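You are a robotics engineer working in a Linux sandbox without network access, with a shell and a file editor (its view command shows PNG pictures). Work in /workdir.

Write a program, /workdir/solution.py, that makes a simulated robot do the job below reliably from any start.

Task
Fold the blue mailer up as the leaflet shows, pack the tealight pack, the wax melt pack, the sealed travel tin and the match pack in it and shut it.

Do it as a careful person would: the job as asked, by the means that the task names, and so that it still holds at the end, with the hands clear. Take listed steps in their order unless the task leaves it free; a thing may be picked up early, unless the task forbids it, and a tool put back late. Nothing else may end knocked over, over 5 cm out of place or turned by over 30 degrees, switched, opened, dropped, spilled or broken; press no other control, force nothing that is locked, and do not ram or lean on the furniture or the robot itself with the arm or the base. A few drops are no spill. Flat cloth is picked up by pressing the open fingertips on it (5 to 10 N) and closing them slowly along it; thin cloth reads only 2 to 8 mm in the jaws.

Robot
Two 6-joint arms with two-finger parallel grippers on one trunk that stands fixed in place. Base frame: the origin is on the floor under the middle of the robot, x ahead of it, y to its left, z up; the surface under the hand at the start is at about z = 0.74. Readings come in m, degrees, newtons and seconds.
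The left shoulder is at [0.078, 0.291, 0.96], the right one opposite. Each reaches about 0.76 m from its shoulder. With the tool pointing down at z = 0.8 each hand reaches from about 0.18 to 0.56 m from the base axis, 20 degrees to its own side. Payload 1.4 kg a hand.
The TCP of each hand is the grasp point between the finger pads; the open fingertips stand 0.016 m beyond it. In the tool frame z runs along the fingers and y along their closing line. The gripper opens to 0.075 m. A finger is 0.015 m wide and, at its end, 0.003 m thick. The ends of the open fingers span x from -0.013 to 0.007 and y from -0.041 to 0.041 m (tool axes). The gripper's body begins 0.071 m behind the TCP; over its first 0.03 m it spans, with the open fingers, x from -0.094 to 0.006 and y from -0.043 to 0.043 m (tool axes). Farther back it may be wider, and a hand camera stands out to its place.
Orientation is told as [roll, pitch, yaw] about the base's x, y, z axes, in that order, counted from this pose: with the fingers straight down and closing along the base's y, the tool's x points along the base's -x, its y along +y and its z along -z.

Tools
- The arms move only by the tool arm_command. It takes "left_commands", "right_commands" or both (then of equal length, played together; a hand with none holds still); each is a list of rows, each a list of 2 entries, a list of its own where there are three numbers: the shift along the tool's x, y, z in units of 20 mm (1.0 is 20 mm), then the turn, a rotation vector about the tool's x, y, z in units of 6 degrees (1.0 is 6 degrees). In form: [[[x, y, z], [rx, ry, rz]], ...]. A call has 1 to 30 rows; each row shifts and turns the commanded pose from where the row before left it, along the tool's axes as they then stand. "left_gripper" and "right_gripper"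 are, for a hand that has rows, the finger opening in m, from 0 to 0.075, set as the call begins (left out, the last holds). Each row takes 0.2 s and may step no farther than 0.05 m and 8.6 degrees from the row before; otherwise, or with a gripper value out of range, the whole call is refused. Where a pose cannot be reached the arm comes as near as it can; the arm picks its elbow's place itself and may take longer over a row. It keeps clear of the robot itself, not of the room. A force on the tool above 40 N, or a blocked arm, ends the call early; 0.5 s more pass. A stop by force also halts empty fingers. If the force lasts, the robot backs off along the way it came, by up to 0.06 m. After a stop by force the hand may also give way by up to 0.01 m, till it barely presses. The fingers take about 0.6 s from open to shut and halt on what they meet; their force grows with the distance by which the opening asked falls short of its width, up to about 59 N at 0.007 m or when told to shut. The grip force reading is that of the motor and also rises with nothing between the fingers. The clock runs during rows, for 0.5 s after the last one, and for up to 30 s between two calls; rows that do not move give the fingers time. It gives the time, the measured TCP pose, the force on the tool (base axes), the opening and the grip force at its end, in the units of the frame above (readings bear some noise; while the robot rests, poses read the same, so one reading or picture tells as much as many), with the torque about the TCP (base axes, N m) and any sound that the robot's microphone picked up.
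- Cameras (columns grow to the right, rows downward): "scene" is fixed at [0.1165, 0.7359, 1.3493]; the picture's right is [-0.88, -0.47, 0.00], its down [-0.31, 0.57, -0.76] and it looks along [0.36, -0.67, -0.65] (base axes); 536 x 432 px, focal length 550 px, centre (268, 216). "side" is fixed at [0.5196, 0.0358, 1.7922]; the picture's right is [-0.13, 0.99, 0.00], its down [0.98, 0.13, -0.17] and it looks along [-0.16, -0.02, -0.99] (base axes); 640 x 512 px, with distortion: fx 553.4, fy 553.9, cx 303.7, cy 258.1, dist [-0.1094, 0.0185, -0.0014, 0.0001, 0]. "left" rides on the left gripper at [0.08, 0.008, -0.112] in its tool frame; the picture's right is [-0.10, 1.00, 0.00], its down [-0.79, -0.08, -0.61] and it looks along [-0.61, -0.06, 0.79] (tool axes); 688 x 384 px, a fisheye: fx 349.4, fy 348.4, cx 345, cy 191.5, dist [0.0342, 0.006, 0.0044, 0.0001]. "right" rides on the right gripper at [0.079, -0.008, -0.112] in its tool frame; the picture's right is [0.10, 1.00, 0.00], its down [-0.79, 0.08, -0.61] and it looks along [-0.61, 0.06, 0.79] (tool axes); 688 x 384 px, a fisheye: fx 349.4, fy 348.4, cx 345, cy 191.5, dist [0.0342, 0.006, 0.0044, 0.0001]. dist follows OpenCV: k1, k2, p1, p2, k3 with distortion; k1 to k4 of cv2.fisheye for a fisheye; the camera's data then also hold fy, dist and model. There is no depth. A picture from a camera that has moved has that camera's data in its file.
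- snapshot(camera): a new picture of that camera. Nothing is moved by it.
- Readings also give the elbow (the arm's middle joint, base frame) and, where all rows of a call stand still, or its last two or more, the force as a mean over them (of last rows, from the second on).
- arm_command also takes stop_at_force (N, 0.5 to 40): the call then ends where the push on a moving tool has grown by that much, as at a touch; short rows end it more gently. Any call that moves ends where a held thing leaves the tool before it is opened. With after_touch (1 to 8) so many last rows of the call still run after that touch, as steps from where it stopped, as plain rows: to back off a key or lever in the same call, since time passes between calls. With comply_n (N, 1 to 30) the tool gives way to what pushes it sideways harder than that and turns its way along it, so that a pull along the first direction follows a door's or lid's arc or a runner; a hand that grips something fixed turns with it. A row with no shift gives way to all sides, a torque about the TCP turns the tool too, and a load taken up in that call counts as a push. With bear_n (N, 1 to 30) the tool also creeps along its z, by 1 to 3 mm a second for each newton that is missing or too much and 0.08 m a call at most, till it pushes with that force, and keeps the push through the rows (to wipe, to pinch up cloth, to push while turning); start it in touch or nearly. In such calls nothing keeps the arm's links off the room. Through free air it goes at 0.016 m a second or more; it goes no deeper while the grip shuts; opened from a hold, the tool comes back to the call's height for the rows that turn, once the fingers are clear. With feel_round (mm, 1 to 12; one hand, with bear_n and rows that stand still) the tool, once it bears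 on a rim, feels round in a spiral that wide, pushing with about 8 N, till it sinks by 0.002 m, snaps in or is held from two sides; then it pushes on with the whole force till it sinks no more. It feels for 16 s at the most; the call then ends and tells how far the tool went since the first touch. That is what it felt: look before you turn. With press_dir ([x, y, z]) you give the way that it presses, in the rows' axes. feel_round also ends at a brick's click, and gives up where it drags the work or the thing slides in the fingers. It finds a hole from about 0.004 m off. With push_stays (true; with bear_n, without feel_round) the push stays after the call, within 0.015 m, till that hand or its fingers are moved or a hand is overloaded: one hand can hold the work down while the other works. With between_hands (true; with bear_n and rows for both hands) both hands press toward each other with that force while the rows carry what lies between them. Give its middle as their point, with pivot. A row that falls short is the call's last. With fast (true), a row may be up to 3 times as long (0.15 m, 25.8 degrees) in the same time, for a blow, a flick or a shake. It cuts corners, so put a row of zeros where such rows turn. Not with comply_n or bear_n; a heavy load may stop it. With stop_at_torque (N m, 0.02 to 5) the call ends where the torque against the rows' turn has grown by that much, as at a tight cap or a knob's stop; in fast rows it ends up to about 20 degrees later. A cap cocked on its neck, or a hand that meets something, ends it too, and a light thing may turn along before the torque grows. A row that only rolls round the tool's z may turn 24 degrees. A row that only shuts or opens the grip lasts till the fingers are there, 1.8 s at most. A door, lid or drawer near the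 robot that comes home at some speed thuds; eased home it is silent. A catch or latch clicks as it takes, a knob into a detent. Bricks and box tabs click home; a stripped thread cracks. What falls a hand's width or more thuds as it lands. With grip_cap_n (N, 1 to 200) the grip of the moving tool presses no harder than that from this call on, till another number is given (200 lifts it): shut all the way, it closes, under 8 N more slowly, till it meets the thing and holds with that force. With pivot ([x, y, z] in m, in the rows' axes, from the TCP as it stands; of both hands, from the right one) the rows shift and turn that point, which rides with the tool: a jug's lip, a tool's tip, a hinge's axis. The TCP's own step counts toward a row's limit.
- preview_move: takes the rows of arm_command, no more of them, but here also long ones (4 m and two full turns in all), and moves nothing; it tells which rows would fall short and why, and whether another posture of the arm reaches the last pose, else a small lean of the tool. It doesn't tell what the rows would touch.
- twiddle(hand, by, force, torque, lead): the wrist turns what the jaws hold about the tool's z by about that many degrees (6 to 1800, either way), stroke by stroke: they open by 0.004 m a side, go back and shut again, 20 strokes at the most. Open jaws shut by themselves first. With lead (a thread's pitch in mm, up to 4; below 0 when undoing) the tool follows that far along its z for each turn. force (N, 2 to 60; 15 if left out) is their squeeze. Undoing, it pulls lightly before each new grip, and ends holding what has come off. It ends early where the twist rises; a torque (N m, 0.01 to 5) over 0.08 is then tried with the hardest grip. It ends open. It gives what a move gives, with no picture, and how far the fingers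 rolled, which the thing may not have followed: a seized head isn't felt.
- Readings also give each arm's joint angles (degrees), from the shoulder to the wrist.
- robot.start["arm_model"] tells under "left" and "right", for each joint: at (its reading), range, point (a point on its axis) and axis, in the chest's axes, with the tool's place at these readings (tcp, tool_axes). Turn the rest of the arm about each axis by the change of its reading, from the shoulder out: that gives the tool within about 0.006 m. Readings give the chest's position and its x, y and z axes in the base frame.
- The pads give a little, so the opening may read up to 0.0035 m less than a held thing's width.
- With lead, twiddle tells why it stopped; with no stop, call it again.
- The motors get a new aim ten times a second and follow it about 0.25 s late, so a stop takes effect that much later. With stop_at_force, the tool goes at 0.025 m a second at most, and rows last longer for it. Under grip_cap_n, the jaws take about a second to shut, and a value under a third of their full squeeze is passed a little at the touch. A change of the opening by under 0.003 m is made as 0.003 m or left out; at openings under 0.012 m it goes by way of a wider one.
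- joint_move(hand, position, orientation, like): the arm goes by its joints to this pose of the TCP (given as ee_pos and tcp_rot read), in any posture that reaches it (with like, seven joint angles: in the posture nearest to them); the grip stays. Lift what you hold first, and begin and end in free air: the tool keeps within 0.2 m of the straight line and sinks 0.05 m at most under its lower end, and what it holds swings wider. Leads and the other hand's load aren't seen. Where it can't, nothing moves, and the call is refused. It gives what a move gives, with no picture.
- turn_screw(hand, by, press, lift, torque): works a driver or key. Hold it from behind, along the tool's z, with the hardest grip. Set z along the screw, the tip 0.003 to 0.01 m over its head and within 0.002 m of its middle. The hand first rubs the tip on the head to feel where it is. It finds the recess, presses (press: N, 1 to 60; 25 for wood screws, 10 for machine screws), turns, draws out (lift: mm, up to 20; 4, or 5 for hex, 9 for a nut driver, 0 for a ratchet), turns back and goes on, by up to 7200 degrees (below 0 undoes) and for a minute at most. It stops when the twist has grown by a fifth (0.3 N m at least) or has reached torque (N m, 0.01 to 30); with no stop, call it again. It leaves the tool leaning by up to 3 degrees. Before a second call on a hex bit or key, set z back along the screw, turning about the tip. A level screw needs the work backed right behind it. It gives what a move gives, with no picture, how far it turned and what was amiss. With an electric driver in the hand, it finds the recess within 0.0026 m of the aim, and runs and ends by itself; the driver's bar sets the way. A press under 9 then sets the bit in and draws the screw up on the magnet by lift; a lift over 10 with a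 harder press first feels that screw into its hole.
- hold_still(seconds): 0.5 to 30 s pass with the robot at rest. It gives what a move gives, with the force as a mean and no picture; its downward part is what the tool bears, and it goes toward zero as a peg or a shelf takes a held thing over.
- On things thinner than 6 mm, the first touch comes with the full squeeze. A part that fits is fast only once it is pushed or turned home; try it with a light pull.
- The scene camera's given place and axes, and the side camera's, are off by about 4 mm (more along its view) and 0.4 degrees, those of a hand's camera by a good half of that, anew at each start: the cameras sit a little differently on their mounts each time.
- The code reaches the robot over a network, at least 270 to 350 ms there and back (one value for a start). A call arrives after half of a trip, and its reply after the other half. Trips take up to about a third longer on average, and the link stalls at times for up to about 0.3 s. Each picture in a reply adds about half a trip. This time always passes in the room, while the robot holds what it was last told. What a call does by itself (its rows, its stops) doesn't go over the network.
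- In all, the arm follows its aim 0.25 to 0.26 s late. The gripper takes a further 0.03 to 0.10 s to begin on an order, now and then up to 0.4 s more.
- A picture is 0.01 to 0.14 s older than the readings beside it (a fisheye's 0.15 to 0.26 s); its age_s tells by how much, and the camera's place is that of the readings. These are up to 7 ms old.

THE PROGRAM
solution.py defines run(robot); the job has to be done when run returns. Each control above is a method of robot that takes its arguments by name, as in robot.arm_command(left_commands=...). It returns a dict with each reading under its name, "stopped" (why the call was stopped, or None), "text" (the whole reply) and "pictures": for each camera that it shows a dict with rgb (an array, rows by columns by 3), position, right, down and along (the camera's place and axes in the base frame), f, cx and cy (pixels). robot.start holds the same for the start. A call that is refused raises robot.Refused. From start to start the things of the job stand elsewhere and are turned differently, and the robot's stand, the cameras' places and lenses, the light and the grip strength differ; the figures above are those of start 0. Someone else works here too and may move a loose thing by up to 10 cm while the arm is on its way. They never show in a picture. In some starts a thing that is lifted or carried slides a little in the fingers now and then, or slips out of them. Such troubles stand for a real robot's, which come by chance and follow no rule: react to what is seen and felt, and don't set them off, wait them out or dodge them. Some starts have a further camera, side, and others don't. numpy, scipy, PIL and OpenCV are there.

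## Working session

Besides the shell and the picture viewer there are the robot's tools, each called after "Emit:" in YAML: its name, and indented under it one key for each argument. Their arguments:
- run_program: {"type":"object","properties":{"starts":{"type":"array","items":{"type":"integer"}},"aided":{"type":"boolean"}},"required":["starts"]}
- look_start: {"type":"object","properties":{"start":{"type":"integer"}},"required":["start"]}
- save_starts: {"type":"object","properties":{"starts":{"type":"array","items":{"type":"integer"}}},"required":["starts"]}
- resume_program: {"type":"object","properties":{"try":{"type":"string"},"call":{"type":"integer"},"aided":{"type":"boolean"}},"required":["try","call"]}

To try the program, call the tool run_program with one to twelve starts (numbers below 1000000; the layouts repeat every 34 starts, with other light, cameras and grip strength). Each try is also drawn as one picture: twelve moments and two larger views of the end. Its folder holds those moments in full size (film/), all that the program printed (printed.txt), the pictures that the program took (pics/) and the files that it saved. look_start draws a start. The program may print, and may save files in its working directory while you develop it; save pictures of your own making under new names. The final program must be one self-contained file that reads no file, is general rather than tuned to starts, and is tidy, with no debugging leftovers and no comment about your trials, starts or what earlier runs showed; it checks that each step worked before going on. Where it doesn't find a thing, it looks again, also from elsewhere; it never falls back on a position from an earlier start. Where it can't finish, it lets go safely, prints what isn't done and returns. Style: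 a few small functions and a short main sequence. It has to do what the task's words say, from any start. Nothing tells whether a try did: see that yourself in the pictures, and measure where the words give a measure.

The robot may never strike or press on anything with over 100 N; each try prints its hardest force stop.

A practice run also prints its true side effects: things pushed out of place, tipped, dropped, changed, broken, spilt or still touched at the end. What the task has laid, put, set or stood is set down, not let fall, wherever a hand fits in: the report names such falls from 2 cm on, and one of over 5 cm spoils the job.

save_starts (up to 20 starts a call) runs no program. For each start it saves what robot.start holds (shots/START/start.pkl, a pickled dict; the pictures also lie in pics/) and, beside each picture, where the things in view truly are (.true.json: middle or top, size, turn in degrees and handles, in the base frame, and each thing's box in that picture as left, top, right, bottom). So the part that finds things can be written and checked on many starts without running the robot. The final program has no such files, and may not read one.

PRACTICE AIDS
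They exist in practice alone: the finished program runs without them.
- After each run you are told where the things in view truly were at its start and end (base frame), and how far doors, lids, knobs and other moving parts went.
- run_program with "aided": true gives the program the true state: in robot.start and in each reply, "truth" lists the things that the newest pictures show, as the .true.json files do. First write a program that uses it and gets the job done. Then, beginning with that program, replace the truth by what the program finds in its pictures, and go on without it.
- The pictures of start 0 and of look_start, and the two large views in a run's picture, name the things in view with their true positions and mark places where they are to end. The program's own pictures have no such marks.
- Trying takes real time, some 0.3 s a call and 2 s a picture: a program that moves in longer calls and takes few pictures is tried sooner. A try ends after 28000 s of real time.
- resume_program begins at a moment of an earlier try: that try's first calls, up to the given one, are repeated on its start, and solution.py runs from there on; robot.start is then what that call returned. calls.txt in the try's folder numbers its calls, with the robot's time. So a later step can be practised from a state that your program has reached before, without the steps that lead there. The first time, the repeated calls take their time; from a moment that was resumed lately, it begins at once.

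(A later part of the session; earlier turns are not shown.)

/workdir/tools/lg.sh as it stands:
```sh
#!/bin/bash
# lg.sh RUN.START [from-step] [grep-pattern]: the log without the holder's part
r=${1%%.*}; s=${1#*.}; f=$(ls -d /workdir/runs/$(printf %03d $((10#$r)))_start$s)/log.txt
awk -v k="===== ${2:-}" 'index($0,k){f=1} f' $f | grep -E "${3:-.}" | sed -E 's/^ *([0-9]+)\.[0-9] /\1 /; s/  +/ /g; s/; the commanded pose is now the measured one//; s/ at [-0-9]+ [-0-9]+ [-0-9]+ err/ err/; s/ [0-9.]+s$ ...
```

```bash
cd /workdir; cat src/sides.py src/lid.py src/main.py
```

```text
from walls import *

GRASP = (-50, -58, 25), aim(-90, -30, 0)


def stand_by(job, side):
    s = 1 if side == job.worker else -1
    job.rig.move(**{side: job.spot((170 * s, -40, 110), aim(60 * s, 30 * s, 0))}, **TRAVEL)


def hand_over(job, worker):
    """Sets one hand to work, while the other holds the mailer down by its front wall."""
    if job.holding and job.worker == worker:
        return
    if job.holding:
        job.let_go(70, grip=40)
    job.sides(worker)
    stand_by(job, worker)
    job.pinch(*GRASP)
    job.bear(10)


def back_ear_arc(job, knots, leans):
    return Arc(job, 'bear', (134, 74, -5), lambda a: aim(*(np.interp(a, knots, lean) for lean in leans)), back=86)


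def fetch_back_ear(job):
    """Brings a back ear round to the front, with the hand laid low so that it keeps off the lid's wing."""
    arc = back_ear_arc(job, (-50, 10, 80), ((0, -10, -15), (53, 54, 54), (-20, -24, -30)))
    job.work([arc.spot(-50, shift=shift) for shift in ((45, 14, 35), (0, 10, 0))], grip=0, **TRAVEL)
    job.sweep(arc, -50, 108, 1.2, stride=60)
    job.work([arc.spot(a) for a in (80, 50)] + [arc.spot(35, shift=(55, 0, 45))])


def fold_ear(job, ear):
    if ear == 'fear':
        arc, start, end = Arc(job, ear, (132, -72, -5), aim(90, 32, 0)), -25, 158
    else:
        fetch_back_ear(job)
        arc, start, end = back_ear_arc(job, (35, 70, 110), ((105, 100, 92), (43, 38, 35), (-30, -28, -20))), 28, 170
    job.work([arc.spot(start, shift=(50, 0, 45)), arc.spot(start)], grip=0, **TRAVEL)
    job.sweep(arc, start, 145, 1.2, stride=60)
    job.work([arc.spot(end, 2.5)], step=0.008)
    job.rig.pause(2.5)
    job.work([arc.spot(a) for a in (120, 90, 60)] + [arc.spot(60, shift=(45, 0, 50))], step=0.02)
    job.expect(42, **{ear: 85})
    job.doubt(6 if ear == 'bear' else 0, 'back')
    job.look()


def fold_ears(job):
    face_robot(job)
    for worker in (job.worker, job.helper):
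        for ear in ('bear', 'fear'):
            for _ in range(2):
                if job.belief.angles()[ear + worker] < 55:
                    hand_over(job, worker)
                    fold_ear(job, ear)
            if job.belief.angles()[ear + worker] < 55:
                raise Failed('an ear does not stay in')


def right_back(job):
    """Stands the back wall upright, with the open jaws astride the wing's root."""
    def jaws(x, y, push=0.0):
        return job.spot((x, y, 80), turn(X, -10) @ aim(92, 56, 0), (0, -37.5), -push * Y)
    astride = job.on_panel('wing', (98, 165, 0))[1] + 35
    job.work([jaws(150, astride), jaws(98, astride)], grip=75, **TRAVEL)
    job.work([jaws(98, 78), jaws(98, job.on_panel('wing', (98, 140, -1), back=92)[1], 1.5)], step=0.008, wait=4)
    job.work([jaws(98, 85), jaws(160, 85)], step=0.015)
    job.expect(4, back=86)
    job.doubt(4, 'lid')
    job.look()


def side_spot(job, x, z, lean, pad=0, force=(0, 0)):
    return job.spot((x, -15, z), aim(0, lean, np.interp(lean, (0, 30, 45), (-28, -25, 0))), pad, (force[0], 0, force[1]))


def roll_side(job):
    """Lifts a side flap from below, and rolls it over the ears between the open jaws."""
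    def under(outer, roll, reach, lean, pad, force):
        return side_spot(job, *job.on_panel('inner', (reach, 0, -2), outer=outer, top=roll, inner=roll)[::2], lean, pad, force)
    job.work([side_spot(job, 265, 50, 45)], grip=0, **TRAVEL)
    job.heel(12)
    job.rig.move(**{job.worker: [side_spot(job, x, 10, 45) for x in (240, 185)]})
    job.bear(16)
    job.work([under(20, 4, 192, 45, 0, (-2, 1.5)), under(40, 7, 192, 45, 0, (-2, 1.5))], step=0.015)
    job.expect(8, outer=40, top=8, inner=7)
    job.look(0.005)
    stages = (55, 10, 194, 42, (-2, 1)), (80, 14, 194, 35, (-2, 0)), (90, 25, 192, 30, (-2, -1)), (90, 37, 190, 28, (-1, -2))
    way = [under(*stage, 23, force) for *stage, force in stages]
    job.work(way, grip=46, step=0.015)
    job.expect(8, outer=85, top=30, inner=30)
    if job.lag(way[-1]) > 24:
        raise Failed('a side flap does not roll over')
    job.work([side_spot(job, *stage, 23, (0, -3)) for stage in ((55, 63, 28), (53, 50, 15), (52, 38, 5), (52, 30, 0))], step=0.008)
    job.expect(8, outer=90, top=68, inner=100)


def latch_side(job):
    """Squeezes the double wall shut and pushes it down till its tabs click into the base. Tells whether they did."""
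    clicks = job.rig.clicks
    job.work([side_spot(job, 79, 24, 0, 0, (0, -2))], grip=32, step=0.004)
    job.work([side_spot(job, 80, 14, 0, 0, (0, -4))], step=0.006)
    if job.lag(side_spot(job, 80, 14, 0)) > 20:
        raise Failed('the jaws do not get down over a side wall')
    job.work([side_spot(job, 88, 12, 0)], grip=0, wait=4)
    for opening, down in ((7, 18), (8, 18), (8, 22), (9, 22), (6, 26)):
        if job.rig.clicks < clicks + 2:
            job.work([side_spot(job, 90, 14, 0)], grip=14, wait=1)
            job.work([side_spot(job, 90, 14, 0)], grip=opening, wait=2)
            job.work([side_spot(job, 90, 12, 0, 0, (0, -down))], step=0.008, wait=1)
            job.work([side_spot(job, 90, 12, 0)], step=0.008)
    job.work([side_spot(job, 90, 12, 0)], grip=35, wait=2)
    job.work([side_spot(job, 90, 80, 0), side_spot(job, 120, 110, 10)])
    return job.rig.clicks >= clicks + 2


def fold_sides(job):
    for worker in (job.worker, job.helper):
        if worker in job.latched:
            continue
        hand_over(job, worker)
        if not job.latched:
            carry(job, FACING)
            job.bear(10)
            job.look()
            right_back(job)
        if job.angle('outer') < 72 or job.angle('top') + job.angle('inner') < 150:
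            roll_side(job)
        else:
            job.work([side_spot(job, 75, z, 0) for z in (90, 45)], grip=46, step=0.015)
        if not latch_side(job):
            raise Failed('a side wall does not click home')
        job.latched.add(worker)
        job.expect(1, outer=90, top=80, inner=99, fear=90, bear=90, front=90, back=89)
        job.look()
    if job.holding:
        carry(job, NEARER)
        job.let_go(70, grip=40)
        job.look()
from pack import *

SIDE_ON = 70


def clamp_lid(job):
    """The helping hand takes the lid and its flat wing from the side."""
    axes = aim(-90, -SIDE_ON, 0)
    job.help([job.spot(job.on_panel('lid', (-67, 150, 1)) - 85 * axes[:, 2], axes)], grip=50, **TRAVEL)
    job.look(0.008)
    job.help([job.spot(job.on_panel('lid', (-67, 150, 1)), axes)])
    job.expect(lid=0)
    job.holding, job.braced = job.spot(job.on_panel('lid', (-67, 150, 1)), axes), True
    job.help([job.holding], grip=0, wait=3)
    job.bear(7)


def swing(job, arc, force, end, stride=20):
    """Sweeps a flap of the lid round with the front finger."""
    job.work([arc.spot(-38, shift=(60, -10, 5))], grip=62, **TRAVEL)
    job.look()
    job.work([arc.spot(-38), arc.spot(-20)])
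    job.sweep(arc, -15, end, force, stride=stride)


def release(job, arc, start, rest):
    job.work([arc.spot(start)], grip=62, wait=1)
    job.work([arc.spot(a) for a in np.linspace(start, rest - 12, 4)[1:]] + [arc.spot(rest - 12, shift=-70 * arc.axes[:, 2])], step=0.015)
    job.expect(10, **{arc.crease: rest})
    job.look()


def fold_tuck(job):
    arc = Arc(job, 'tuck', (35, 270, -1), aim(90, 58, 0), pad=(6, 31))
    swing(job, arc, 5, 110, 15)
    release(job, arc, 100, 62)


def fold_wing(job):
    """Sweeps a wing round and squeezes it onto the lid."""
    arc = Arc(job, 'wing', (118, 164, -2), aim(90, SIDE_ON, 0), pad=31)
    swing(job, arc, 3.5, 130)
    job.work([job.spot(arc.at(132) * (1, 0, 1) + (0, 57, 0), arc.axes)], grip=0, wait=3)
    release(job, arc, 135, 90)


def take_tuck(job):
    """The working hand takes the tuck flap, and the hand that held the lid becomes the worker."""
    clamp, job.holding = job.holding and job.holding[0], None
    job.sides(job.helper)
    axes = turn(X, job.angle('tuck')) @ aim(-90, -40, 0)
    point = job.on_panel('tuck', (15, 250, 1))
    job.help([job.spot(point - 70 * axes[:, 2] - side * X, axes) for side in (100, 0)], grip=36, **TRAVEL)
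    job.help([job.spot(point, axes)], step=0.015)
    job.help([job.spot(point, axes)], grip=0, wait=3)
    if clamp is not None:
        job.work([clamp], grip=62, wait=2)
        job.work([clamp @ pose(-0.085 * Z)])
    job.holding = job.spot(point, axes)
    job.bear(7)


def let_tuck_go(job):
    T, job.holding, job.braced = job.holding[0], None, False
    job.help([T], step=0.012)
    job.help([T], grip=36, wait=2)
    job.help([T @ pose(-0.07 * Z), job.spot((-200, -40, 170), aim(-60, -30, 0))], deg=8)


def fold_flaps(job):
    """Folds the tuck flap and one wing while the other, flat wing is held; then that wing, while the tuck flap is held."""
    face_robot(job)
    job.sides('R')
    if job.angle('tuck') < 45 or job.angle('wing') < 80:
        clamp_lid(job)
        if job.angle('tuck') < 45:
            fold_tuck(job)
        fold_wing(job)
    take_tuck(job)
    fold_wing(job)
    let_tuck_go(job)
    if job.angle('tuck') < 40 or min(job.belief.angles()['wing' + side] for side in 'LR') < 80:
        raise Failed('a flap of the lid does not stay folded')


def steady(job):
    """Lays the helping hand's closed fingers across a side wall's ridge, and presses the mailer down by it. Gives their way off."""
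    point, axes = np.array([-80, -51, 60.0]), aim(0, -SIDE_ON, 0)
    job.doubt(6, 'lid', 'tuck')
    job.hover(point + (-45, 0, 30), axes, 0)
    job.holding = job.spot(point, axes, force=-7 * Z)
    job.help([job.spot(point + (-8, 0, 10), axes), job.holding], step=0.012)
    job.look(0.002)
    return [job.spot(point + way, axes) for way in ((0, 0, 3), (-25, 0, 8), (-90, 0, 30))]


def open_lid(job):
    """Swings a lid that hangs half shut right back, with the open jaws astride its tuck flap."""
    lid, aside = job.angle('lid'), (70, -15, 20)
    arc = Arc(job, 'lid', (56, 264, 1), lambda a: turn(Z, -20) @ turn(X, 0.8 * a - 16) @ aim(0, 64, 0), 'tuck')
    job.work([arc.spot(lid, shift=aside)], grip=34, **TRAVEL)
    job.work([arc.spot(a) for a in np.linspace(lid, -35, 7)], step=0.012, wait=8)
    job.work([arc.spot(-15), arc.spot(0), arc.spot(0, shift=aside)])
    job.expect(15, lid=5)
    job.doubt(8, 'tuck')
    job.look(0.002)


def wedge(job, lid, tuck, opening, back=0, down=0, above=0):
    """Open jaws astride the crease between the lid and its tuck flap."""
    front = job.on_panel('tuck', (0, 268, -1), lid=lid, tuck=tuck)
    return job.spot(front + above * Z, turn(X, max(0, lid + tuck / 2 - 90)) @ aim(90, 35, 0), (4, opening / 2), (0, back, -down))


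def bring_lid_down(job):
    """Folds the tuck flap under between the open jaws, and leads it in behind the front wall."""
    job.work([job.spot((190, -20, 190), aim(90, 40, 0))], grip=45, **TRAVEL)
    way_off = steady(job)
    if job.angle('lid') > 20:
        open_lid(job)
    lid, tuck = job.angle('lid'), job.angle('tuck')
    job.work([job.spot((150, 30, 235), aim(90, 45, 0)), wedge(job, lid, tuck, 45, above=28)], grip=45, **TRAVEL)
    job.work([wedge(job, lid, tuck, 45, above=10), wedge(job, lid, tuck, 45, 0, 1), wedge(job, max(lid + 5, 3), 85, 45, 0, 4),
              wedge(job, max(lid + 8, 15), 108, 45, 1.5, 5)], step=0.008)
    job.work([wedge(job, 30, 110, 45, 1, 5)], step=0.006)
    job.work([wedge(job, 34, 116, 40, 1, 5), wedge(job, 42, 117, 40, 0, 4)], grip=40, step=0.004)
    job.holding = None
    job.help(way_off, step=0.015)
    for lid in (56, 64, 72):
        job.work([wedge(job, lid, 117, 40, 0, 3)], step=0.006)


def press_lid(job):
    """Presses the lid home with one finger. Tells whether it went all the way down."""
    def top(lid, down=0, above=0):
        return job.spot(job.on_panel('lid', (0, 195, -1), lid=lid) + above * Z, aim(90, 35, 0), (4, -32), -down * Z)
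    job.work([top(72, 3)], grip=64, step=0.008)
    if job.lag(top(72)) > 22:
        job.work([top(50), top(50, 0, 70)], step=0.008)
        return False
    job.work([top(80, 3), top(90, 4), top(90, 12)], step=0.008, wait=10)
    height = job.feel(job.worker, (4, -32))[0][2]
    job.work([top(90), top(80), top(60), top(60, 0, 80)], step=0.008)
    return height < 68


def shut_lid(job):
    job.sides('L')
    if job.angle('lid') < 72:
        bring_lid_down(job)
    else:
        job.fly({job.worker: job.spot((0, -45, 150), aim(90, 35, 0))[0]}, 64)
    down = press_lid(job)
    job.expect(25, lid=70)
    job.expect(15, tuck=80, wingL=90, wingR=90)
    job.park()
    job.look(0.015, ('left', 'right', *job.rig.fixed))
    if not down or job.angle('lid') < 84:
        raise Failed('the lid does not stay shut')
from lid import *

STEPS = survey, lay_out, raise_back, raise_front, fold_ears, fold_sides, pack_items, fold_flaps, shut_lid


def regain(job, before):
    """After a mishap: finds the mailer anew, with the folds in doubt that were being worked on."""
    job.expect(0.05, base=0)
    for name, angle in list(job.belief.angles().items())[1:]:
        job.belief.loosen(name, 25 if abs(angle - before[name]) > 4 and name[-1] not in job.latched else 3)
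    job.doubt(0 if job.latched else 6, 'back', 'lid')
    job.look(0.015, ('left', 'right', *job.rig.fixed))


def attempt(job, step, tries=4):
    """Does a step, and begins it anew where it has failed."""
    before = job.belief.angles()
    for k in range(tries):
        try:
            if k and job.room:
                regain(job, before)
            return step(job)
        except (Failed, job.rig.robot.Refused):
            job.withdraw()
            if k == tries - 1:
                raise


def run(robot):
    job = Job(Rig(robot))
    for k, step in enumerate(STEPS):
        try:
            attempt(job, step)
        except (Failed, robot.Refused) as why:
            print('Stopped: %s. Not done: %s.' % (why, ', '.join(s.__name__.replace('_', ' ') for s in STEPS[k:])))
            return
```

```bash
cd /workdir; cat src/dev.py; tools/lg.sh 66.2 pack_items | head -90
```

```text
from main import *
import pickle, time, sys, traceback, glob
np.set_printoptions(precision=4, suppress=True, linewidth=200)
SHORT = {'front wall': 'front', 'back wall': 'back', 'lid': 'lid', 'tuck flap': 'tuck'}
for _s, _n in (('L', 'left'), ('R', 'right')):
    for _k, _v in {'front ear': 'fear', 'back ear': 'bear', 'outer wall': 'outer', 'wall top': 'top', 'inner wall': 'inner', 'lid wing': 'wing'}.items():
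        SHORT[_n + ' ' + _k] = _v + _s
class DEV:
    n = 0; calls = 0; truth = {}; fresh = {}; seen = {}; job = None; file = None; matched = 0; stop = None; resume = None; start = None; peeks = (); experiment = None; call = None; retry = False; cams = ('scene',)
def caller():
    f, o = sys._getframe(1), []
    while f:
        n = f.f_code.co_name
        if n not in ('work', 'help', 'move', 'send', 'play', 'run', 'dev_run', 'go', '<listcomp>', '<lambda>', 'view', 'arm_command', 'snapshot', 'look', 'joint_move', 'odd') and not n.startswith('dev_'):
            o.append(n)
        f = f.f_back
        if len(o) == 2 or f is None or f.f_code.co_name == 'dev_run': break
    return '/'.join(o[::-1])
def log(*a):
    print('%6.1f c%d' % (DEV.job.rig.last['clock'] if DEV.job else 0, DEV.calls), *a, file=DEV.file, flush=True)
class Spy:
    def __init__(s, robot): s.robot, s.start, s.Refused = robot, robot.start, robot.Refused
    def odd(s, r):
        DEV.calls += 1
        odd = [l for l in r['text'].split('\n') if not l.startswith(('clock', 'left_', 'right_', 'chest', 'stopped')) and 'joints allow' not in l and 'stops so far' not in l]
        if odd or r['stopped']: log('!!', caller(), r['stopped'] or '', *odd)
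        return r
    def arm_command(s, **k): return s.odd(s.robot.arm_command(**k))
    def joint_move(s, **k): log('joint_move'); return s.odd(s.robot.joint_move(**k))
    def hold_still(s, **k): return s.odd(s.robot.hold_still(**k))
    def snapshot(s, camera):
        r = s.robot.snapshot(camera=camera); DEV.n += 1; DEV.calls += 1
        now = {t['name']: t for t in r.get('truth') or []}; DEV.truth.update(now); DEV.fresh.update(now)
        pic, rig = r['pictures'][camera], DEV.job.rig
        hand = next((h for h in rig.hands.values() if h.name == camera), None)
        p = hand.view(pic)(rig.belief.x) if hand else pic
        pickle.dump(dict(tag=caller(), cam=camera, pic=dict(p, rgb=cv2.imencode('.png', pic['rgb'][..., ::-1], [cv2.IMWRITE_PNG_COMPRESSION, 1])[1]), raw={k: v for k, v in pic.items() if k != 'rgb'},
                         q=hand and hand.bent(camera_pose(pic) @ np.linalg.inv(hand.mount)), truth=r.get('truth'), true={h: H.true() for h, H in rig.hands.items()},
                         w={h: H.reading('grip_width') for h, H in rig.hands.items()}, x=rig.belief.x.copy(), cov=rig.belief.cov.copy(), clock=rig.last['clock']), open('log_%03d.pkl' % DEV.n, 'wb'))
        return r
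def true_angles(T): return {SHORT[k[12:]]: t['now'] for k, t in T.items() if k[12:] in SHORT and 'now' in t}
def versus(job, everything=False):
    B, T = job.belief, DEV.fresh; DEV.fresh = {}; A, p = true_angles(T), B.get('place')
    o = 'at %.0f %.0f %.0f' % (p[0] * 1000, p[1] * 1000, np.degrees(p[2]))
    if 'blue mailer' in T:
        m = T['blue mailer']; o += ' err %.0f %.0f %.0f' % (*(p[:2] - m['centre'][:2]) * 1000, (np.degrees(p[2]) - m['yaw'] + 180) % 360 - 180) + (' TILT%s' % m['tilt'] if m['tilt'] > 1 else '')
    for f, v in B.angles().items():
        t = A.get(f, v)
        if (f in A or everything > 1) and ((abs(t - v) > 4 and everything != 1) or abs(t - DEV.seen.get(f, 0)) > 2.5 or (everything > 1 and abs(t) > 2)):
            o += ' %s=%.0f(%s)' % (f, v, '%.0f' % t if f in A else '?'); DEV.seen[f] = t
    return o
def wrap(owner, name, after):
    plain = owner[name] if isinstance(owner, dict) else getattr(owner, name)
    def dev_hook(*a, **k):
        t = time.process_time(); r = plain(*a, **k); after(r, time.process_time() - t, *a, **k); return r
    if isinstance(owner, dict): owner[name] = dev_hook
    else: setattr(owner, name, dev_hook)
def dev_update(r, t, B, views, *a):
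    DEV.matched = r
    if caller().split('/')[-1] in ('calibrate', 'seek_mailer'): log('#%d' % DEV.n, caller(), 'n%d ag%.2f' % (r, B.agreement(views)), versus(DEV.job))
def dev_look(r, t, job, *a, **k): log('#%d LOOK' % DEV.n, caller(), 'n%d ag%.2f' % (DEV.matched, job.belief.agreement(r)), versus(job), '%.1fs' % t)
def dev_move(r, t, rig, **k):
    job, o = DEV.job, ''
    for h in 'LR':
        if h in k:
            p, F = job.feel(h); g = k[h][-1] if isinstance(k[h], list) else k[h]; g = g[0] if isinstance(g, tuple) else g
            e = np.linalg.inv(job.frame())[:3, :3] @ (apply(rig.hands[h].true(), TIP) - apply(g, TIP)) * 1000
            o += ' | %s %.0f %.0f %.0f e %.0f %.0f %.0f F %.1f %.1f %.1f w%.1f' % (h, *p, *e, *F, rig.hands[h].opening())
    log(' ', caller(), o); save_state(job, None)
    if caller().split('/')[-1] in DEV.peeks: peek(job, cams=DEV.cams)
def dev_note(r, t, job, views, names, *a):
    o = ''
    for n in names:
        T = DEV.fresh.get(n); p = job.items.get(n)
        o += ' | %s ' % n[:6] + ('%.0f %.0f %.0f' % (p[0] * 1000, p[1] * 1000, np.degrees(p[2])) if n in r else 'unseen')
        if T: o += ' err %.0f %.0f %.0f' % (*(p[:2] - T['centre'][:2]) * 1000, (np.degrees(p[2]) - T['yaw'] + 90) % 180 - 90) if n in r else ' (in view at %s)' % T['centre']
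    DEV.fresh = {}; log('#%d ITEM' % DEV.n, caller(), o)
def dev_felt(r, t, arc, near): log('    felt %s %.0f>%.1f T%.1f' % (arc.crease, near, *r))
def dev_pause(r, t, rig, s):
    if 'pause' in DEV.peeks: peek(DEV.job, 'paused', DEV.cams)
wrap(Rig, 'pause', dev_pause); wrap(Belief, 'update', dev_update); wrap(Job, 'look', dev_look); wrap(Rig, 'move', dev_move); wrap(globals(), 'note_items', dev_note); wrap(Arc, 'felt', dev_felt)
def dev_withdraw(job, plain=Job.withdraw):
    why = str(sys.exc_info()[1])[:70]; log('!! WITHDRAW', why); print('retry at %.0f c%d:' % (job.rig.last['clock'], DEV.calls), why); peek(job, 'failed', ('scene',)); plain(job)
Job.withdraw = dev_withdraw
def peek(job, tag='', cams=('scene', 'left', 'right')):
    for c in cams: job.rig.view(c)
    o = versus(job, 2 if tag in ('end', 'failed') else 1); log('#%d PEEK' % DEV.n, tag, o); return o
def save_state(job, k):
    rig = job.rig
    S = dict(k=k, clock=rig.last['clock'], calls=DEV.calls, x=rig.belief.x, cov=rig.belief.cov, fixed=rig.fixed, job={a: b for a, b in job.__dict__.items() if a not in ('rig', 'belief', 'room')}, room=job.room and job.room.__dict__,
             ee=np.r_[rig.last['left_ee_pos'], rig.last['right_ee_pos']], H={h: (H.cmd, H.mount, H.shift, H.kin.__dict__) for h, H in rig.hands.items()})
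    if k: pickle.dump(S, open('state_%s_c%d.pkl' % (k, DEV.calls), 'wb'))
    else:
        with open('states.pkl', 'ab') as f: pickle.dump(S, f)
def stream(f):
    with open(f, 'rb') as f:
        while f.peek(1): yield pickle.load(f)
def upgrade(x, cov):
    if len(x) < len(Belief().x):
        x, cov = np.insert(x, 3, 0), np.insert(np.insert(cov, 3, 0, 0), 3, 0, 1); cov[3, 3] = 0.0025
    return x, cov
def load_state(robot):
    ee = np.r_[robot.start['left_ee_pos'], robot.start['right_ee_pos']]
    files = glob.glob('/workdir/runs/%s*/%s' % (DEV.resume or '', 'states.pkl' if DEV.experiment else 'state_*_c*.pkl'))
    S = min((S for f in files for S in stream(f)), key=lambda S: abs(S['clock'] - robot.start['clock']) * 0.0002 + abs(ee - S['ee']).sum() if DEV.call is None else abs(S['calls'] - DEV.call))
    rig = Rig.__new__(Rig); rig.robot, rig.last, rig.belief, rig.fixed, rig.clicks, rig.hands = robot, robot.start, Belief(), S['fixed'], 0, {}
    rig.belief.x, rig.belief.cov = upgrade(S['x'], S['cov'])
    for h, (cmd, mount, shift, kin) in S['H'].items():
        H = rig.hands[h] = Hand.__new__(Hand); H.rig, H.name, H.cmd, H.mount, H.shift = rig, NAME[h], cmd, mount, shift
        H.kin = Kin.__new__(Kin); H.kin.__dict__.update(kin)
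    job = Job(rig); job.__dict__.update(S['job']); job.room = Room.__new__(Room); job.room.__dict__.update(S['room']); DEV.calls = S['calls']
    print('resumed', S['k'], S['calls'], 'clock', S['clock'], robot.start['clock'], 'ee off %.4f' % abs(ee - S['ee']).max())
    return job, S['k'] and [s.__name__ for s in STEPS].index(S['k'])
def dev_run(robot):
    DEV.file = open('log.txt', 'w'); robot = Spy(robot)
    job, first = load_state(robot) if robot.start['clock'] > 1 else (Job(Rig(robot)), 0)
    DEV.job = job; steps = [DEV.experiment] if DEV.experiment else STEPS[first:]
    for step in steps:
        if step in STEPS[1:]: save_state(job, step.__name__)
        log('=====', step.__name__)
        try:
            attempt(job, step) if DEV.retry else step(job)
        except (Failed, robot.Refused) as why:
            log('FAILED', why); print('FAILED in', step.__name__, 'at', job.rig.last['clock'], str(why)[:90]); peek(job, 'failed'); return
        except Exception:
            print(traceback.format_exc()[-900:]); log(traceback.format_exc()); return
        if step.__name__ == DEV.stop: break
    if step in STEPS[:-1]: save_state(job, STEPS[STEPS.index(step) + 1].__name__)
    print('END', job.rig.last['clock']); peek(job, 'end')
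run = dev_run
603 c323 ===== pack_items
609 c324 fly | R -332 -108 173 e 1 2 -2 F -0.2 -0.2 1.1 w40.1
611 c325 fly | L 300 -82 74 e -1 3 0 F -0.0 -0.6 0.1 w75.1
611 c326 #99 ITEM come_over | tealig 311 302 179 err -7 -1 -1
614 c327 pick | L 300 -85 5 e 1 0 1 F -0.1 -0.2 -0.5 w68.0
618 c328 pick | L 301 -85 3 e 1 -1 -0 F -0.3 -0.2 0.9 w41.4
619 c329 pack_item | L 301 -87 39 e -0 -2 -4 F -0.1 -0.3 3.7 w41.4
623 c330 fly | L 174 -38 44 e -1 -3 -1 F 0.0 -0.3 0.5 w41.4
625 c331 pack_item | L 177 -39 81 e 2 -4 -4 F -0.5 -0.8 2.7 w41.4
628 c332 lower_into_mailer | L 19 10 84 e 2 -2 -1 F 0.3 -0.6 0.7 w41.4
628 c334 #101 LOOK lower_into_mailer n120 ag0.99 err -4 -2 -1 back=90(89)
631 c335 lower_into_mailer | L 17 9 33 e -0 -3 -1 F 0.4 -0.3 0.3 w41.4
632 c336 lower_into_mailer | L 31 27 32 e 0 -3 -2 F 0.0 -0.5 0.5 w41.4
634 c337 set_down | L 30 26 12 e -1 -4 0 F 0.1 0.3 -2.9 w41.4
636 c338 ease_grip | L 31 27 11 e -0 -3 -0 F 0.0 0.1 -0.2 w50.4
638 c339 lower_into_mailer | L 30 9 79 e -1 -3 -6 F -0.2 -1.0 1.8 w50.4
642 c342 pack_item | L 174 -37 84 e -1 -2 -1 F -0.2 -0.3 0.4 w75.1
643 c343 fly | R -332 -106 174 e 0 4 -1 F -0.2 -0.4 0.5 w40.1
647 c344 fly | L 302 27 74 e 0 -1 -0 F -0.5 -0.6 0.6 w75.1
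647 c345 #103 ITEM come_over | wax me 426 302 -1 err -7 1 -1
650 c346 pick | L 302 28 6 e -0 -1 2 F -0.3 -0.3 -0.5 w66.1
655 c347 pick | L 301 28 4 e -1 -1 0 F -0.2 -0.3 0.3 w39.1
656 c348 pack_item | L 301 25 38 e -0 -3 -6 F 0.0 -0.4 3.1 w39.1
660 c349 fly | L 175 -39 45 e -0 -4 -0 F 0.2 -0.5 0.3 w39.1
662 c350 pack_item | L 175 -40 79 e -0 -5 -6 F -0.3 -1.3 3.7 w39.1
664 c351 lower_into_mailer | L 17 -10 82 e -2 -3 -3 F 0.4 -0.7 1.3 w39.1
664 c353 #105 LOOK lower_into_mailer n109 ag1.00 err -5 -2 -2
668 c354 lower_into_mailer | L 16 -10 32 e -3 -2 -2 F 0.4 -0.6 0.9 w39.1
669 c355 lower_into_mailer | L 29 -22 25 e -4 -3 -4 F 0.1 -0.9 1.7 w39.1
671 c356 set_down | L 29 -19 16 e -4 0 8 F 0.2 0.1 -5.2 w39.1
673 c357 ease_grip | L 30 -19 16 e -3 0 9 F 0.3 -0.1 -2.8 w48.1
675 c358 lower_into_mailer | L 34 -11 80 e 1 -3 -5 F 0.1 -0.4 1.6 w48.1
679 c361 pack_item | L 176 -37 82 e 1 -2 -3 F -0.3 -1.0 2.1 w75.1
682 c362 fly | L -337 -101 171 e -1 -1 -4 F 0.5 -0.2 3.4 w75.1
685 c363 fly | R 375 -164 75 e 1 1 2 F 0.3 -0.1 -1.2 w75.1
685 c364 #107 ITEM come_over | sealed 267 -386 28 err -6 -4 6
687 c365 pick | R 379 -164 4 e 1 3 1 F 0.1 -0.3 -0.5 w75.1
692 c366 pick | R 379 -165 4 e 1 1 -0 F -0.1 -0.1 0.6 w49.1
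693 c367 pack_item | R 378 -166 40 e -1 -0 -3 F -0.9 0.1 3.5 w49.1
696 c368 fly | R 176 -32 47 e 1 3 2 F 0.2 0.2 -0.5 w49.1
697 c369 pack_item | R 175 -37 81 e 0 -2 -4 F -0.3 -0.4 2.2 w49.1
700 c370 lower_into_mailer | R 33 13 86 e 3 3 1 F 0.2 -0.4 0.2 w49.1
700 c372 #109 LOOK lower_into_mailer n241 ag0.98 err -5 -1 -0 lid=6(3)
700 c373 !! lower_into_mailer the right forearm leant on something, up to 7 N
703 c373 lower_into_mailer | R 25 32 54 e -5 21 20 F 1.3 -0.4 -3.2 w49.1
703 c374 !! lower_into_mailer the right forearm leant on something, up to 5 N
704 c374 lower_into_mailer | R 25 13 86 e 3 2 1 F -0.3 -0.3 0.0 w49.1
704 c376 #111 LOOK lower_into_mailer n224 ag0.99 err -5 -0 0
704 c377 !! lower_into_mailer the right forearm leant on something, up to 6 N
708 c377 lower_into_mailer | R 16 31 54 e -6 21 20 F 1.3 0.1 -3.6 w49.1
708 c378 !! lower_into_mailer the right forearm leant on something, up to 6 N
709 c378 lower_into_mailer | R 17 11 84 e 3 1 -1 F -0.1 -1.2 1.0 w49.1
709 c380 #113 LOOK lower_into_mailer n237 ag0.99 err -5 0 -0
709 c381 !! lower_into_mailer the right forearm leant on something, up to 7 N
712 c381 lower_into_mailer | R 7 27 52 e -7 17 18 F 1.4 -0.2 -3.1 w49.1
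712 c381 !! WITHDRAW the sealed travel tin catches on a wall
712 c382 #114 PEEK failed err -6 -1 -0 front=90(89) back=90(89) lid=6(4) outerL=90(?) topL=80(80) innerL=99(99) fearL=90(?) bearL=90(90) outerR=90(90) topR=80(80) innerR=
712 c383 !! withdraw the right forearm leant on something, up to 4 N
723 c386 fly | R 301 -210 173 e 5 2 -2 F -0.6 -0.1 1.1 w67.1
723 c386 joint_move
726 c388 fly | L -346 -55 172 e -1 -1 -3 F 0.3 -0.3 2.6 w75.1
726 c388 joint_move
727 c393 #118 LOOK regain n716 ag0.95 err -5 -1 -0
731 c394 fly | R 296 -219 174 e -0 -2 -0 F 0.0 0.1 0.5 w67.1
734 c395 hover | L -30 -58 96 e 0 -0 0 F 0.0 -0.2 0.0 w40.0
734 c398 #121 LOOK hover n318 ag0.99 err -5 -1 -0
737 c399 pinch | L -30 -58 39 e 0 0 3 F 0.5 0.0 -1.4 w40.0
739 c400 pinch | L -29 -59 38 e 1 -1 2 F 0.4 -0.0 -1.1 w2.5
741 c401 carry | L -41 -73 38 e -0 5 2 F 0.5 -0.2 -1.2 w2.5
742 c402 let_go | L -31 -54 38 e -1 4 2 F 0.5 -0.0 -1.2 w2.5
744 c403 let_go | L -32 -54 38 e -2 4 2 F 0.7 0.2 -1.5 w39.6
746 c404 let_go | L -32 -56 92 e -2 2 -4 F -0.3 -0.5 2.0 w39.6
746 c407 #124 LOOK face_robot n417 ag0.97 err -7 -1 -0
752 c408 fly | L -326 -116 171 e 2 -1 -3 F -0.1 -0.1 2.8 w39.6
754 c409 fly | R 388 -140 76 e -1 0 2 F 0.7 0.0 -2.3 w75.1
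754 c410 #125 ITEM come_over | sealed unseen (in view at [0.431, -0.001, 0.772])
757 c411 fly | R 283 -117 175 e 1 -1 0 F -0.1 -0.0 0.1 w75.1
757 c412 #126 ITEM seek_items | sealed 444 24 -1 err 13 25 -49
760 c413 fly | L -326 -116 172 e 2 0 -3 F -0.1 -0.2 2.6 w39.6
762 c414 fly | L -326 -116 172 e 2 0 -3 F -0.1 -0.2 2.5 w39.6
764 c415 fly | L -326 -116 172 e 2 0 -3 F -0.1 -0.2 2.5 w39.6
764 c415 !! WITHDRAW the sealed travel tin does not get into the mailer
764 c416 #127 PEEK failed err -7 -1 -0 front=91(?) back=89(?) lid=4(?) outerL=90(90) topL=81(80) innerL=100(99) fearL=90(?) bearL=90(?) outerR=89(90) topR=80(81) innerR=9
767 c417 fly | R 329 -128 175 e -3 -1 0 F 0.2 0.3 -0.5 w75.1
767 c417 joint_move
769 c419 fly | L -326 -115 172 e 2 0 -3 F -0.1 -0.2 2.4 w39.6
769 c419 joint_move
770 c424 #131 LOOK regain n778 ag0.96 err -7 -1 -0
774 c425 fly | L -328 -118 173 e -0 -2 -2 F -0.1 0.3 1.6 w39.6
776 c426 fly | L -327 -118 173 e 0 -2 -2 F -0.1 0.3 1.6 w39.6
```

```bash
cd /workdir; cat tools/logs.py | head -30; python3 tools/logs.py 3 0.8 66.2:108-114; for s in 7 8; do echo == $s; tools/lg.sh 66.$s pack_items | grep -E 'lower_into|set_down|ease|!!' | head -40; done
```

```text
import sys,glob,pickle; sys.path.insert(0,'/workdir/src'); sys.path.insert(0,'/workdir/tools')
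from base import *
from mont import mont
def folder(run):
    run,_,start=str(run).partition('.')
    return sorted(glob.glob('/workdir/runs/%s%s'%('*' if run=='-' else '%03d_'%int(run),'start'+start if start else '*')))[-1]
def entry(run,i):
    L=pickle.load(open(folder(run)+'/log_%03d.pkl'%i,'rb'))
    if L['pic']['rgb'].ndim<3: L['pic']['rgb']=cv2.imdecode(L['pic']['rgb'],1)[...,::-1].copy()
    return L
if __name__=='__main__':
    # logs.py cols scale RUN:i,j RUN:k-l ...
    a=sys.argv; ims=[];lab=[]
    for spec in a[3:]:
        run,idx=spec.split(':')
        for part in idx.split(','):
            r=[int(v) for v in part.split('-')]
            for i in range(r[0],r[-1]+1):
                L=entry(run,i); ims.append(L['pic']['rgb'][...,::-1]); lab.append(f"{run}:{i} {L['tag'].split('/')[-1]}")
    mont(ims,int(a[1]),'/workdir/view/a.png',float(a[2]),lab)
== 7
578 c317 lower_into_mailer | L 17 9 87 e 0 -3 2 F 0.5 -0.0 -0.2 w41.0
578 c319 #103 LOOK lower_into_mailer n204 ag0.99 err -8 3 0 back=89(89)
581 c320 lower_into_mailer | L 17 11 37 e -0 -1 3 F 0.3 0.4 -1.0 w41.0
583 c321 lower_into_mailer | L 30 27 35 e -1 -3 1 F 0.3 0.1 -0.5 w41.0
585 c322 set_down | L 32 23 12 e 1 -7 1 F 0.0 0.8 -3.5 w41.0
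586 c323 ease_grip | L 33 26 12 e 2 -4 1 F -0.0 0.5 -0.7 w50.0
589 c324 lower_into_mailer | L 33 8 82 e 2 -4 -3 F -0.0 -0.7 1.1 w50.0
611 c335 set_down | L 334 27 4 e 1 -10 -2 F 0.0 0.8 -3.2 w39.1
612 c336 ease_grip | L 333 32 6 e 0 -4 -1 F 0.2 0.3 -0.5 w48.1
635 c348 lower_into_mailer | L 19 -11 87 e 0 -3 2 F 0.5 0.3 -0.7 w39.4
635 c350 #109 LOOK lower_into_mailer n206 ag1.00 err -8 5 -0
638 c351 lower_into_mailer | L 18 -10 38 e -1 -2 4 F 0.3 -0.5 -0.8 w39.4
640 c352 lower_into_mailer | L 33 -21 27 e 0 -2 -2 F 0.1 -0.3 1.2 w39.4
642 c353 set_down | L 30 -19 12 e -3 0 5 F 0.2 -0.4 -3.8 w39.4
643 c354 ease_grip | L 32 -19 12 e -1 0 5 F 0.3 -0.3 -1.4 w48.5
646 c355 lower_into_mailer | L 35 -10 82 e 2 -2 -3 F 0.0 0.1 0.8 w48.5
671 c367 lower_into_mailer | R 29 12 87 e -1 2 2 F 0.2 0.7 -0.7 w49.5
671 c369 #113 LOOK lower_into_mailer n168 ag0.98 err -7 5 0
671 c370 !! lower_into_mailer the right forearm leant on something, up to 8 N
674 c370 lower_into_mailer | R 15 32 52 e -15 22 18 F 1.6 0.3 -3.3 w49.5
674 c371 !! lower_into_mailer the right forearm leant on something, up to 5 N
675 c371 lower_into_mailer | R 21 11 86 e -1 0 1 F 0.1 0.8 -0.6 w49.5
675 c373 #115 LOOK lower_into_mailer n155 ag0.98 err -8 5 0
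675 c374 !! lower_into_mailer the right forearm leant on something, up to 6 N
678 c374 lower_into_mailer | R 10 30 52 e -12 20 18 F 1.5 0.8 -3.6 w49.5
678 c375 !! lower_into_mailer the right forearm leant on something, up to 4 N
680 c375 lower_into_mailer | R 13 12 85 e -1 2 -0 F 0.1 0.1 0.0 w49.5
680 c377 #117 LOOK lower_into_mailer n179 ag0.98 err -7 4 1
680 c378 !! lower_into_mailer the right forearm leant on something, up to 6 N
683 c378 lower_into_mailer | R -1 26 49 e -15 16 15 F 1.6 0.8 -3.1 w49.5
683 c378 !! WITHDRAW the sealed travel tin catches on a wall
683 c380 !! withdraw the right forearm leant on something, up to 4 N
731 c410 !! WITHDRAW the sealed travel tin does not get into the mailer
754 c426 !! WITHDRAW the sealed travel tin does not get into the mailer
770 c439 !! WITHDRAW the sealed travel tin does not get into the mailer
== 8
546 c297 lower_into_mailer | L 18 15 86 e 1 3 1 F 0.3 0.1 -0.2 w40.9
546 c299 #96 LOOK lower_into_mailer n126 ag0.99 err 5 -1 -1 back=90(89) fearL=90(90)
549 c300 lower_into_mailer | L 16 17 36 e -1 5 2 F -0.0 0.3 -0.6 w40.9
550 c301 lower_into_mailer | L 30 32 35 e -1 2 1 F -0.2 0.4 -0.8 w40.9
552 c302 set_down | L 31 30 16 e 0 0 5 F -0.1 1.0 -4.7 w40.9
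554 c303 ease_grip | L 29 31 15 e -2 1 3 F 0.1 0.5 -1.3 w49.9
556 c304 lower_into_mailer | L 33 13 81 e 2 1 -4 F -0.4 -0.4 1.2 w49.9
579 c316 lower_into_mailer | L 20 -7 85 e 1 1 0 F 0.0 0.0 0.0 w39.1
579 c318 #100 LOOK lower_into_mailer n93 ag1.00 err 4 -2 -2
583 c319 lower_into_mailer | L 18 -5 36 e -1 3 2 F -0.2 -0.3 -0.8 w39.1
584 c320 lower_into_mailer | L 33 -16 27 e 0 3 -2 F -0.4 -0.0 0.4 w39.1
586 c321 set_down | L 32 -15 12 e -1 4 5 F -0.2 -0.1 -4.5 w39.1
588 c322 ease_grip | L 32 -14 12 e -1 5 5 F -0.2 0.0 -1.9 w47.9
590 c323 lower_into_mailer | L 34 -5 84 e 1 3 -1 F -0.3 0.4 -0.1 w48.1
616 c336 set_down | R 338 -3 5 e -1 -5 -2 F 0.1 0.1 -1.8 w49.5
617 c337 ease_grip | R 337 -1 6 e -2 -3 -0 F 0.3 0.2 -0.1 w58.5
639 c349 lower_into_mailer | R 29 8 87 e -1 -3 2 F 0.5 0.5 -0.7 w49.1
639 c351 #107 LOOK lower_into_mailer n200 ag0.98 err 5 0 -1
643 c352 lower_into_mailer | R 29 10 39 e -1 -0 5 F 0.5 1.1 -1.8 w49.1
644 c353 lower_into_mailer | R 43 23 37 e -1 -3 2 F 0.2 0.4 -1.0 w49.1
646 c354 set_down | R 44 21 15 e -0 -5 2 F 0.4 0.9 -3.9 w49.1
648 c355 ease_grip | R 43 22 15 e -1 -4 2 F 0.3 0.9 -1.3 w58.1
650 c356 lower_into_mailer | R 45 9 85 e 1 -1 0 F -0.1 -0.4 0.1 w58.1
679 c368 lower_into_mailer | R 26 -12 87 e -2 -3 2 F 0.6 0.1 -0.7 w34.7
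679 c370 #111 LOOK lower_into_mailer n189 ag0.99 err 5 1 -1
679 c371 !! lower_into_mailer the right forearm leant on something, up to 5 N
682 c371 lower_into_mailer | R 16 10 58 e -12 19 24 F 1.7 -1.0 -6.3 w34.7
682 c372 !! lower_into_mailer the right forearm leant on something, up to 5 N
683 c372 lower_into_mailer | R 20 -10 84 e 0 -1 -1 F 0.1 0.2 0.4 w34.7
683 c374 #113 LOOK lower_into_mailer n193 ag0.98 err 6 1 -1
683 c375 !! lower_into_mailer the right forearm leant on something, up to 4 N
687 c375 lower_into_mailer | R 8 8 56 e -12 17 22 F 1.6 -0.8 -5.9 w34.7
687 c376 !! lower_into_mailer the right forearm leant on something, up to 4 N
688 c376 lower_into_mailer | R 12 -11 82 e -0 -2 -3 F 0.1 0.2 0.8 w34.7
688 c378 #115 LOOK lower_into_mailer n192 ag0.98 err 6 1 -1
691 c379 lower_into_mailer | R -1 5 54 e -13 14 20 F 1.4 -0.8 -5.4 w34.7
691 c379 !! WITHDRAW the match pack catches on a wall
691 c381 !! withdraw heard: crack
767 c425 !! WITHDRAW the match pack does not get into the mailer
784 c438 !! WITHDRAW the match pack does not get into the mailer
```

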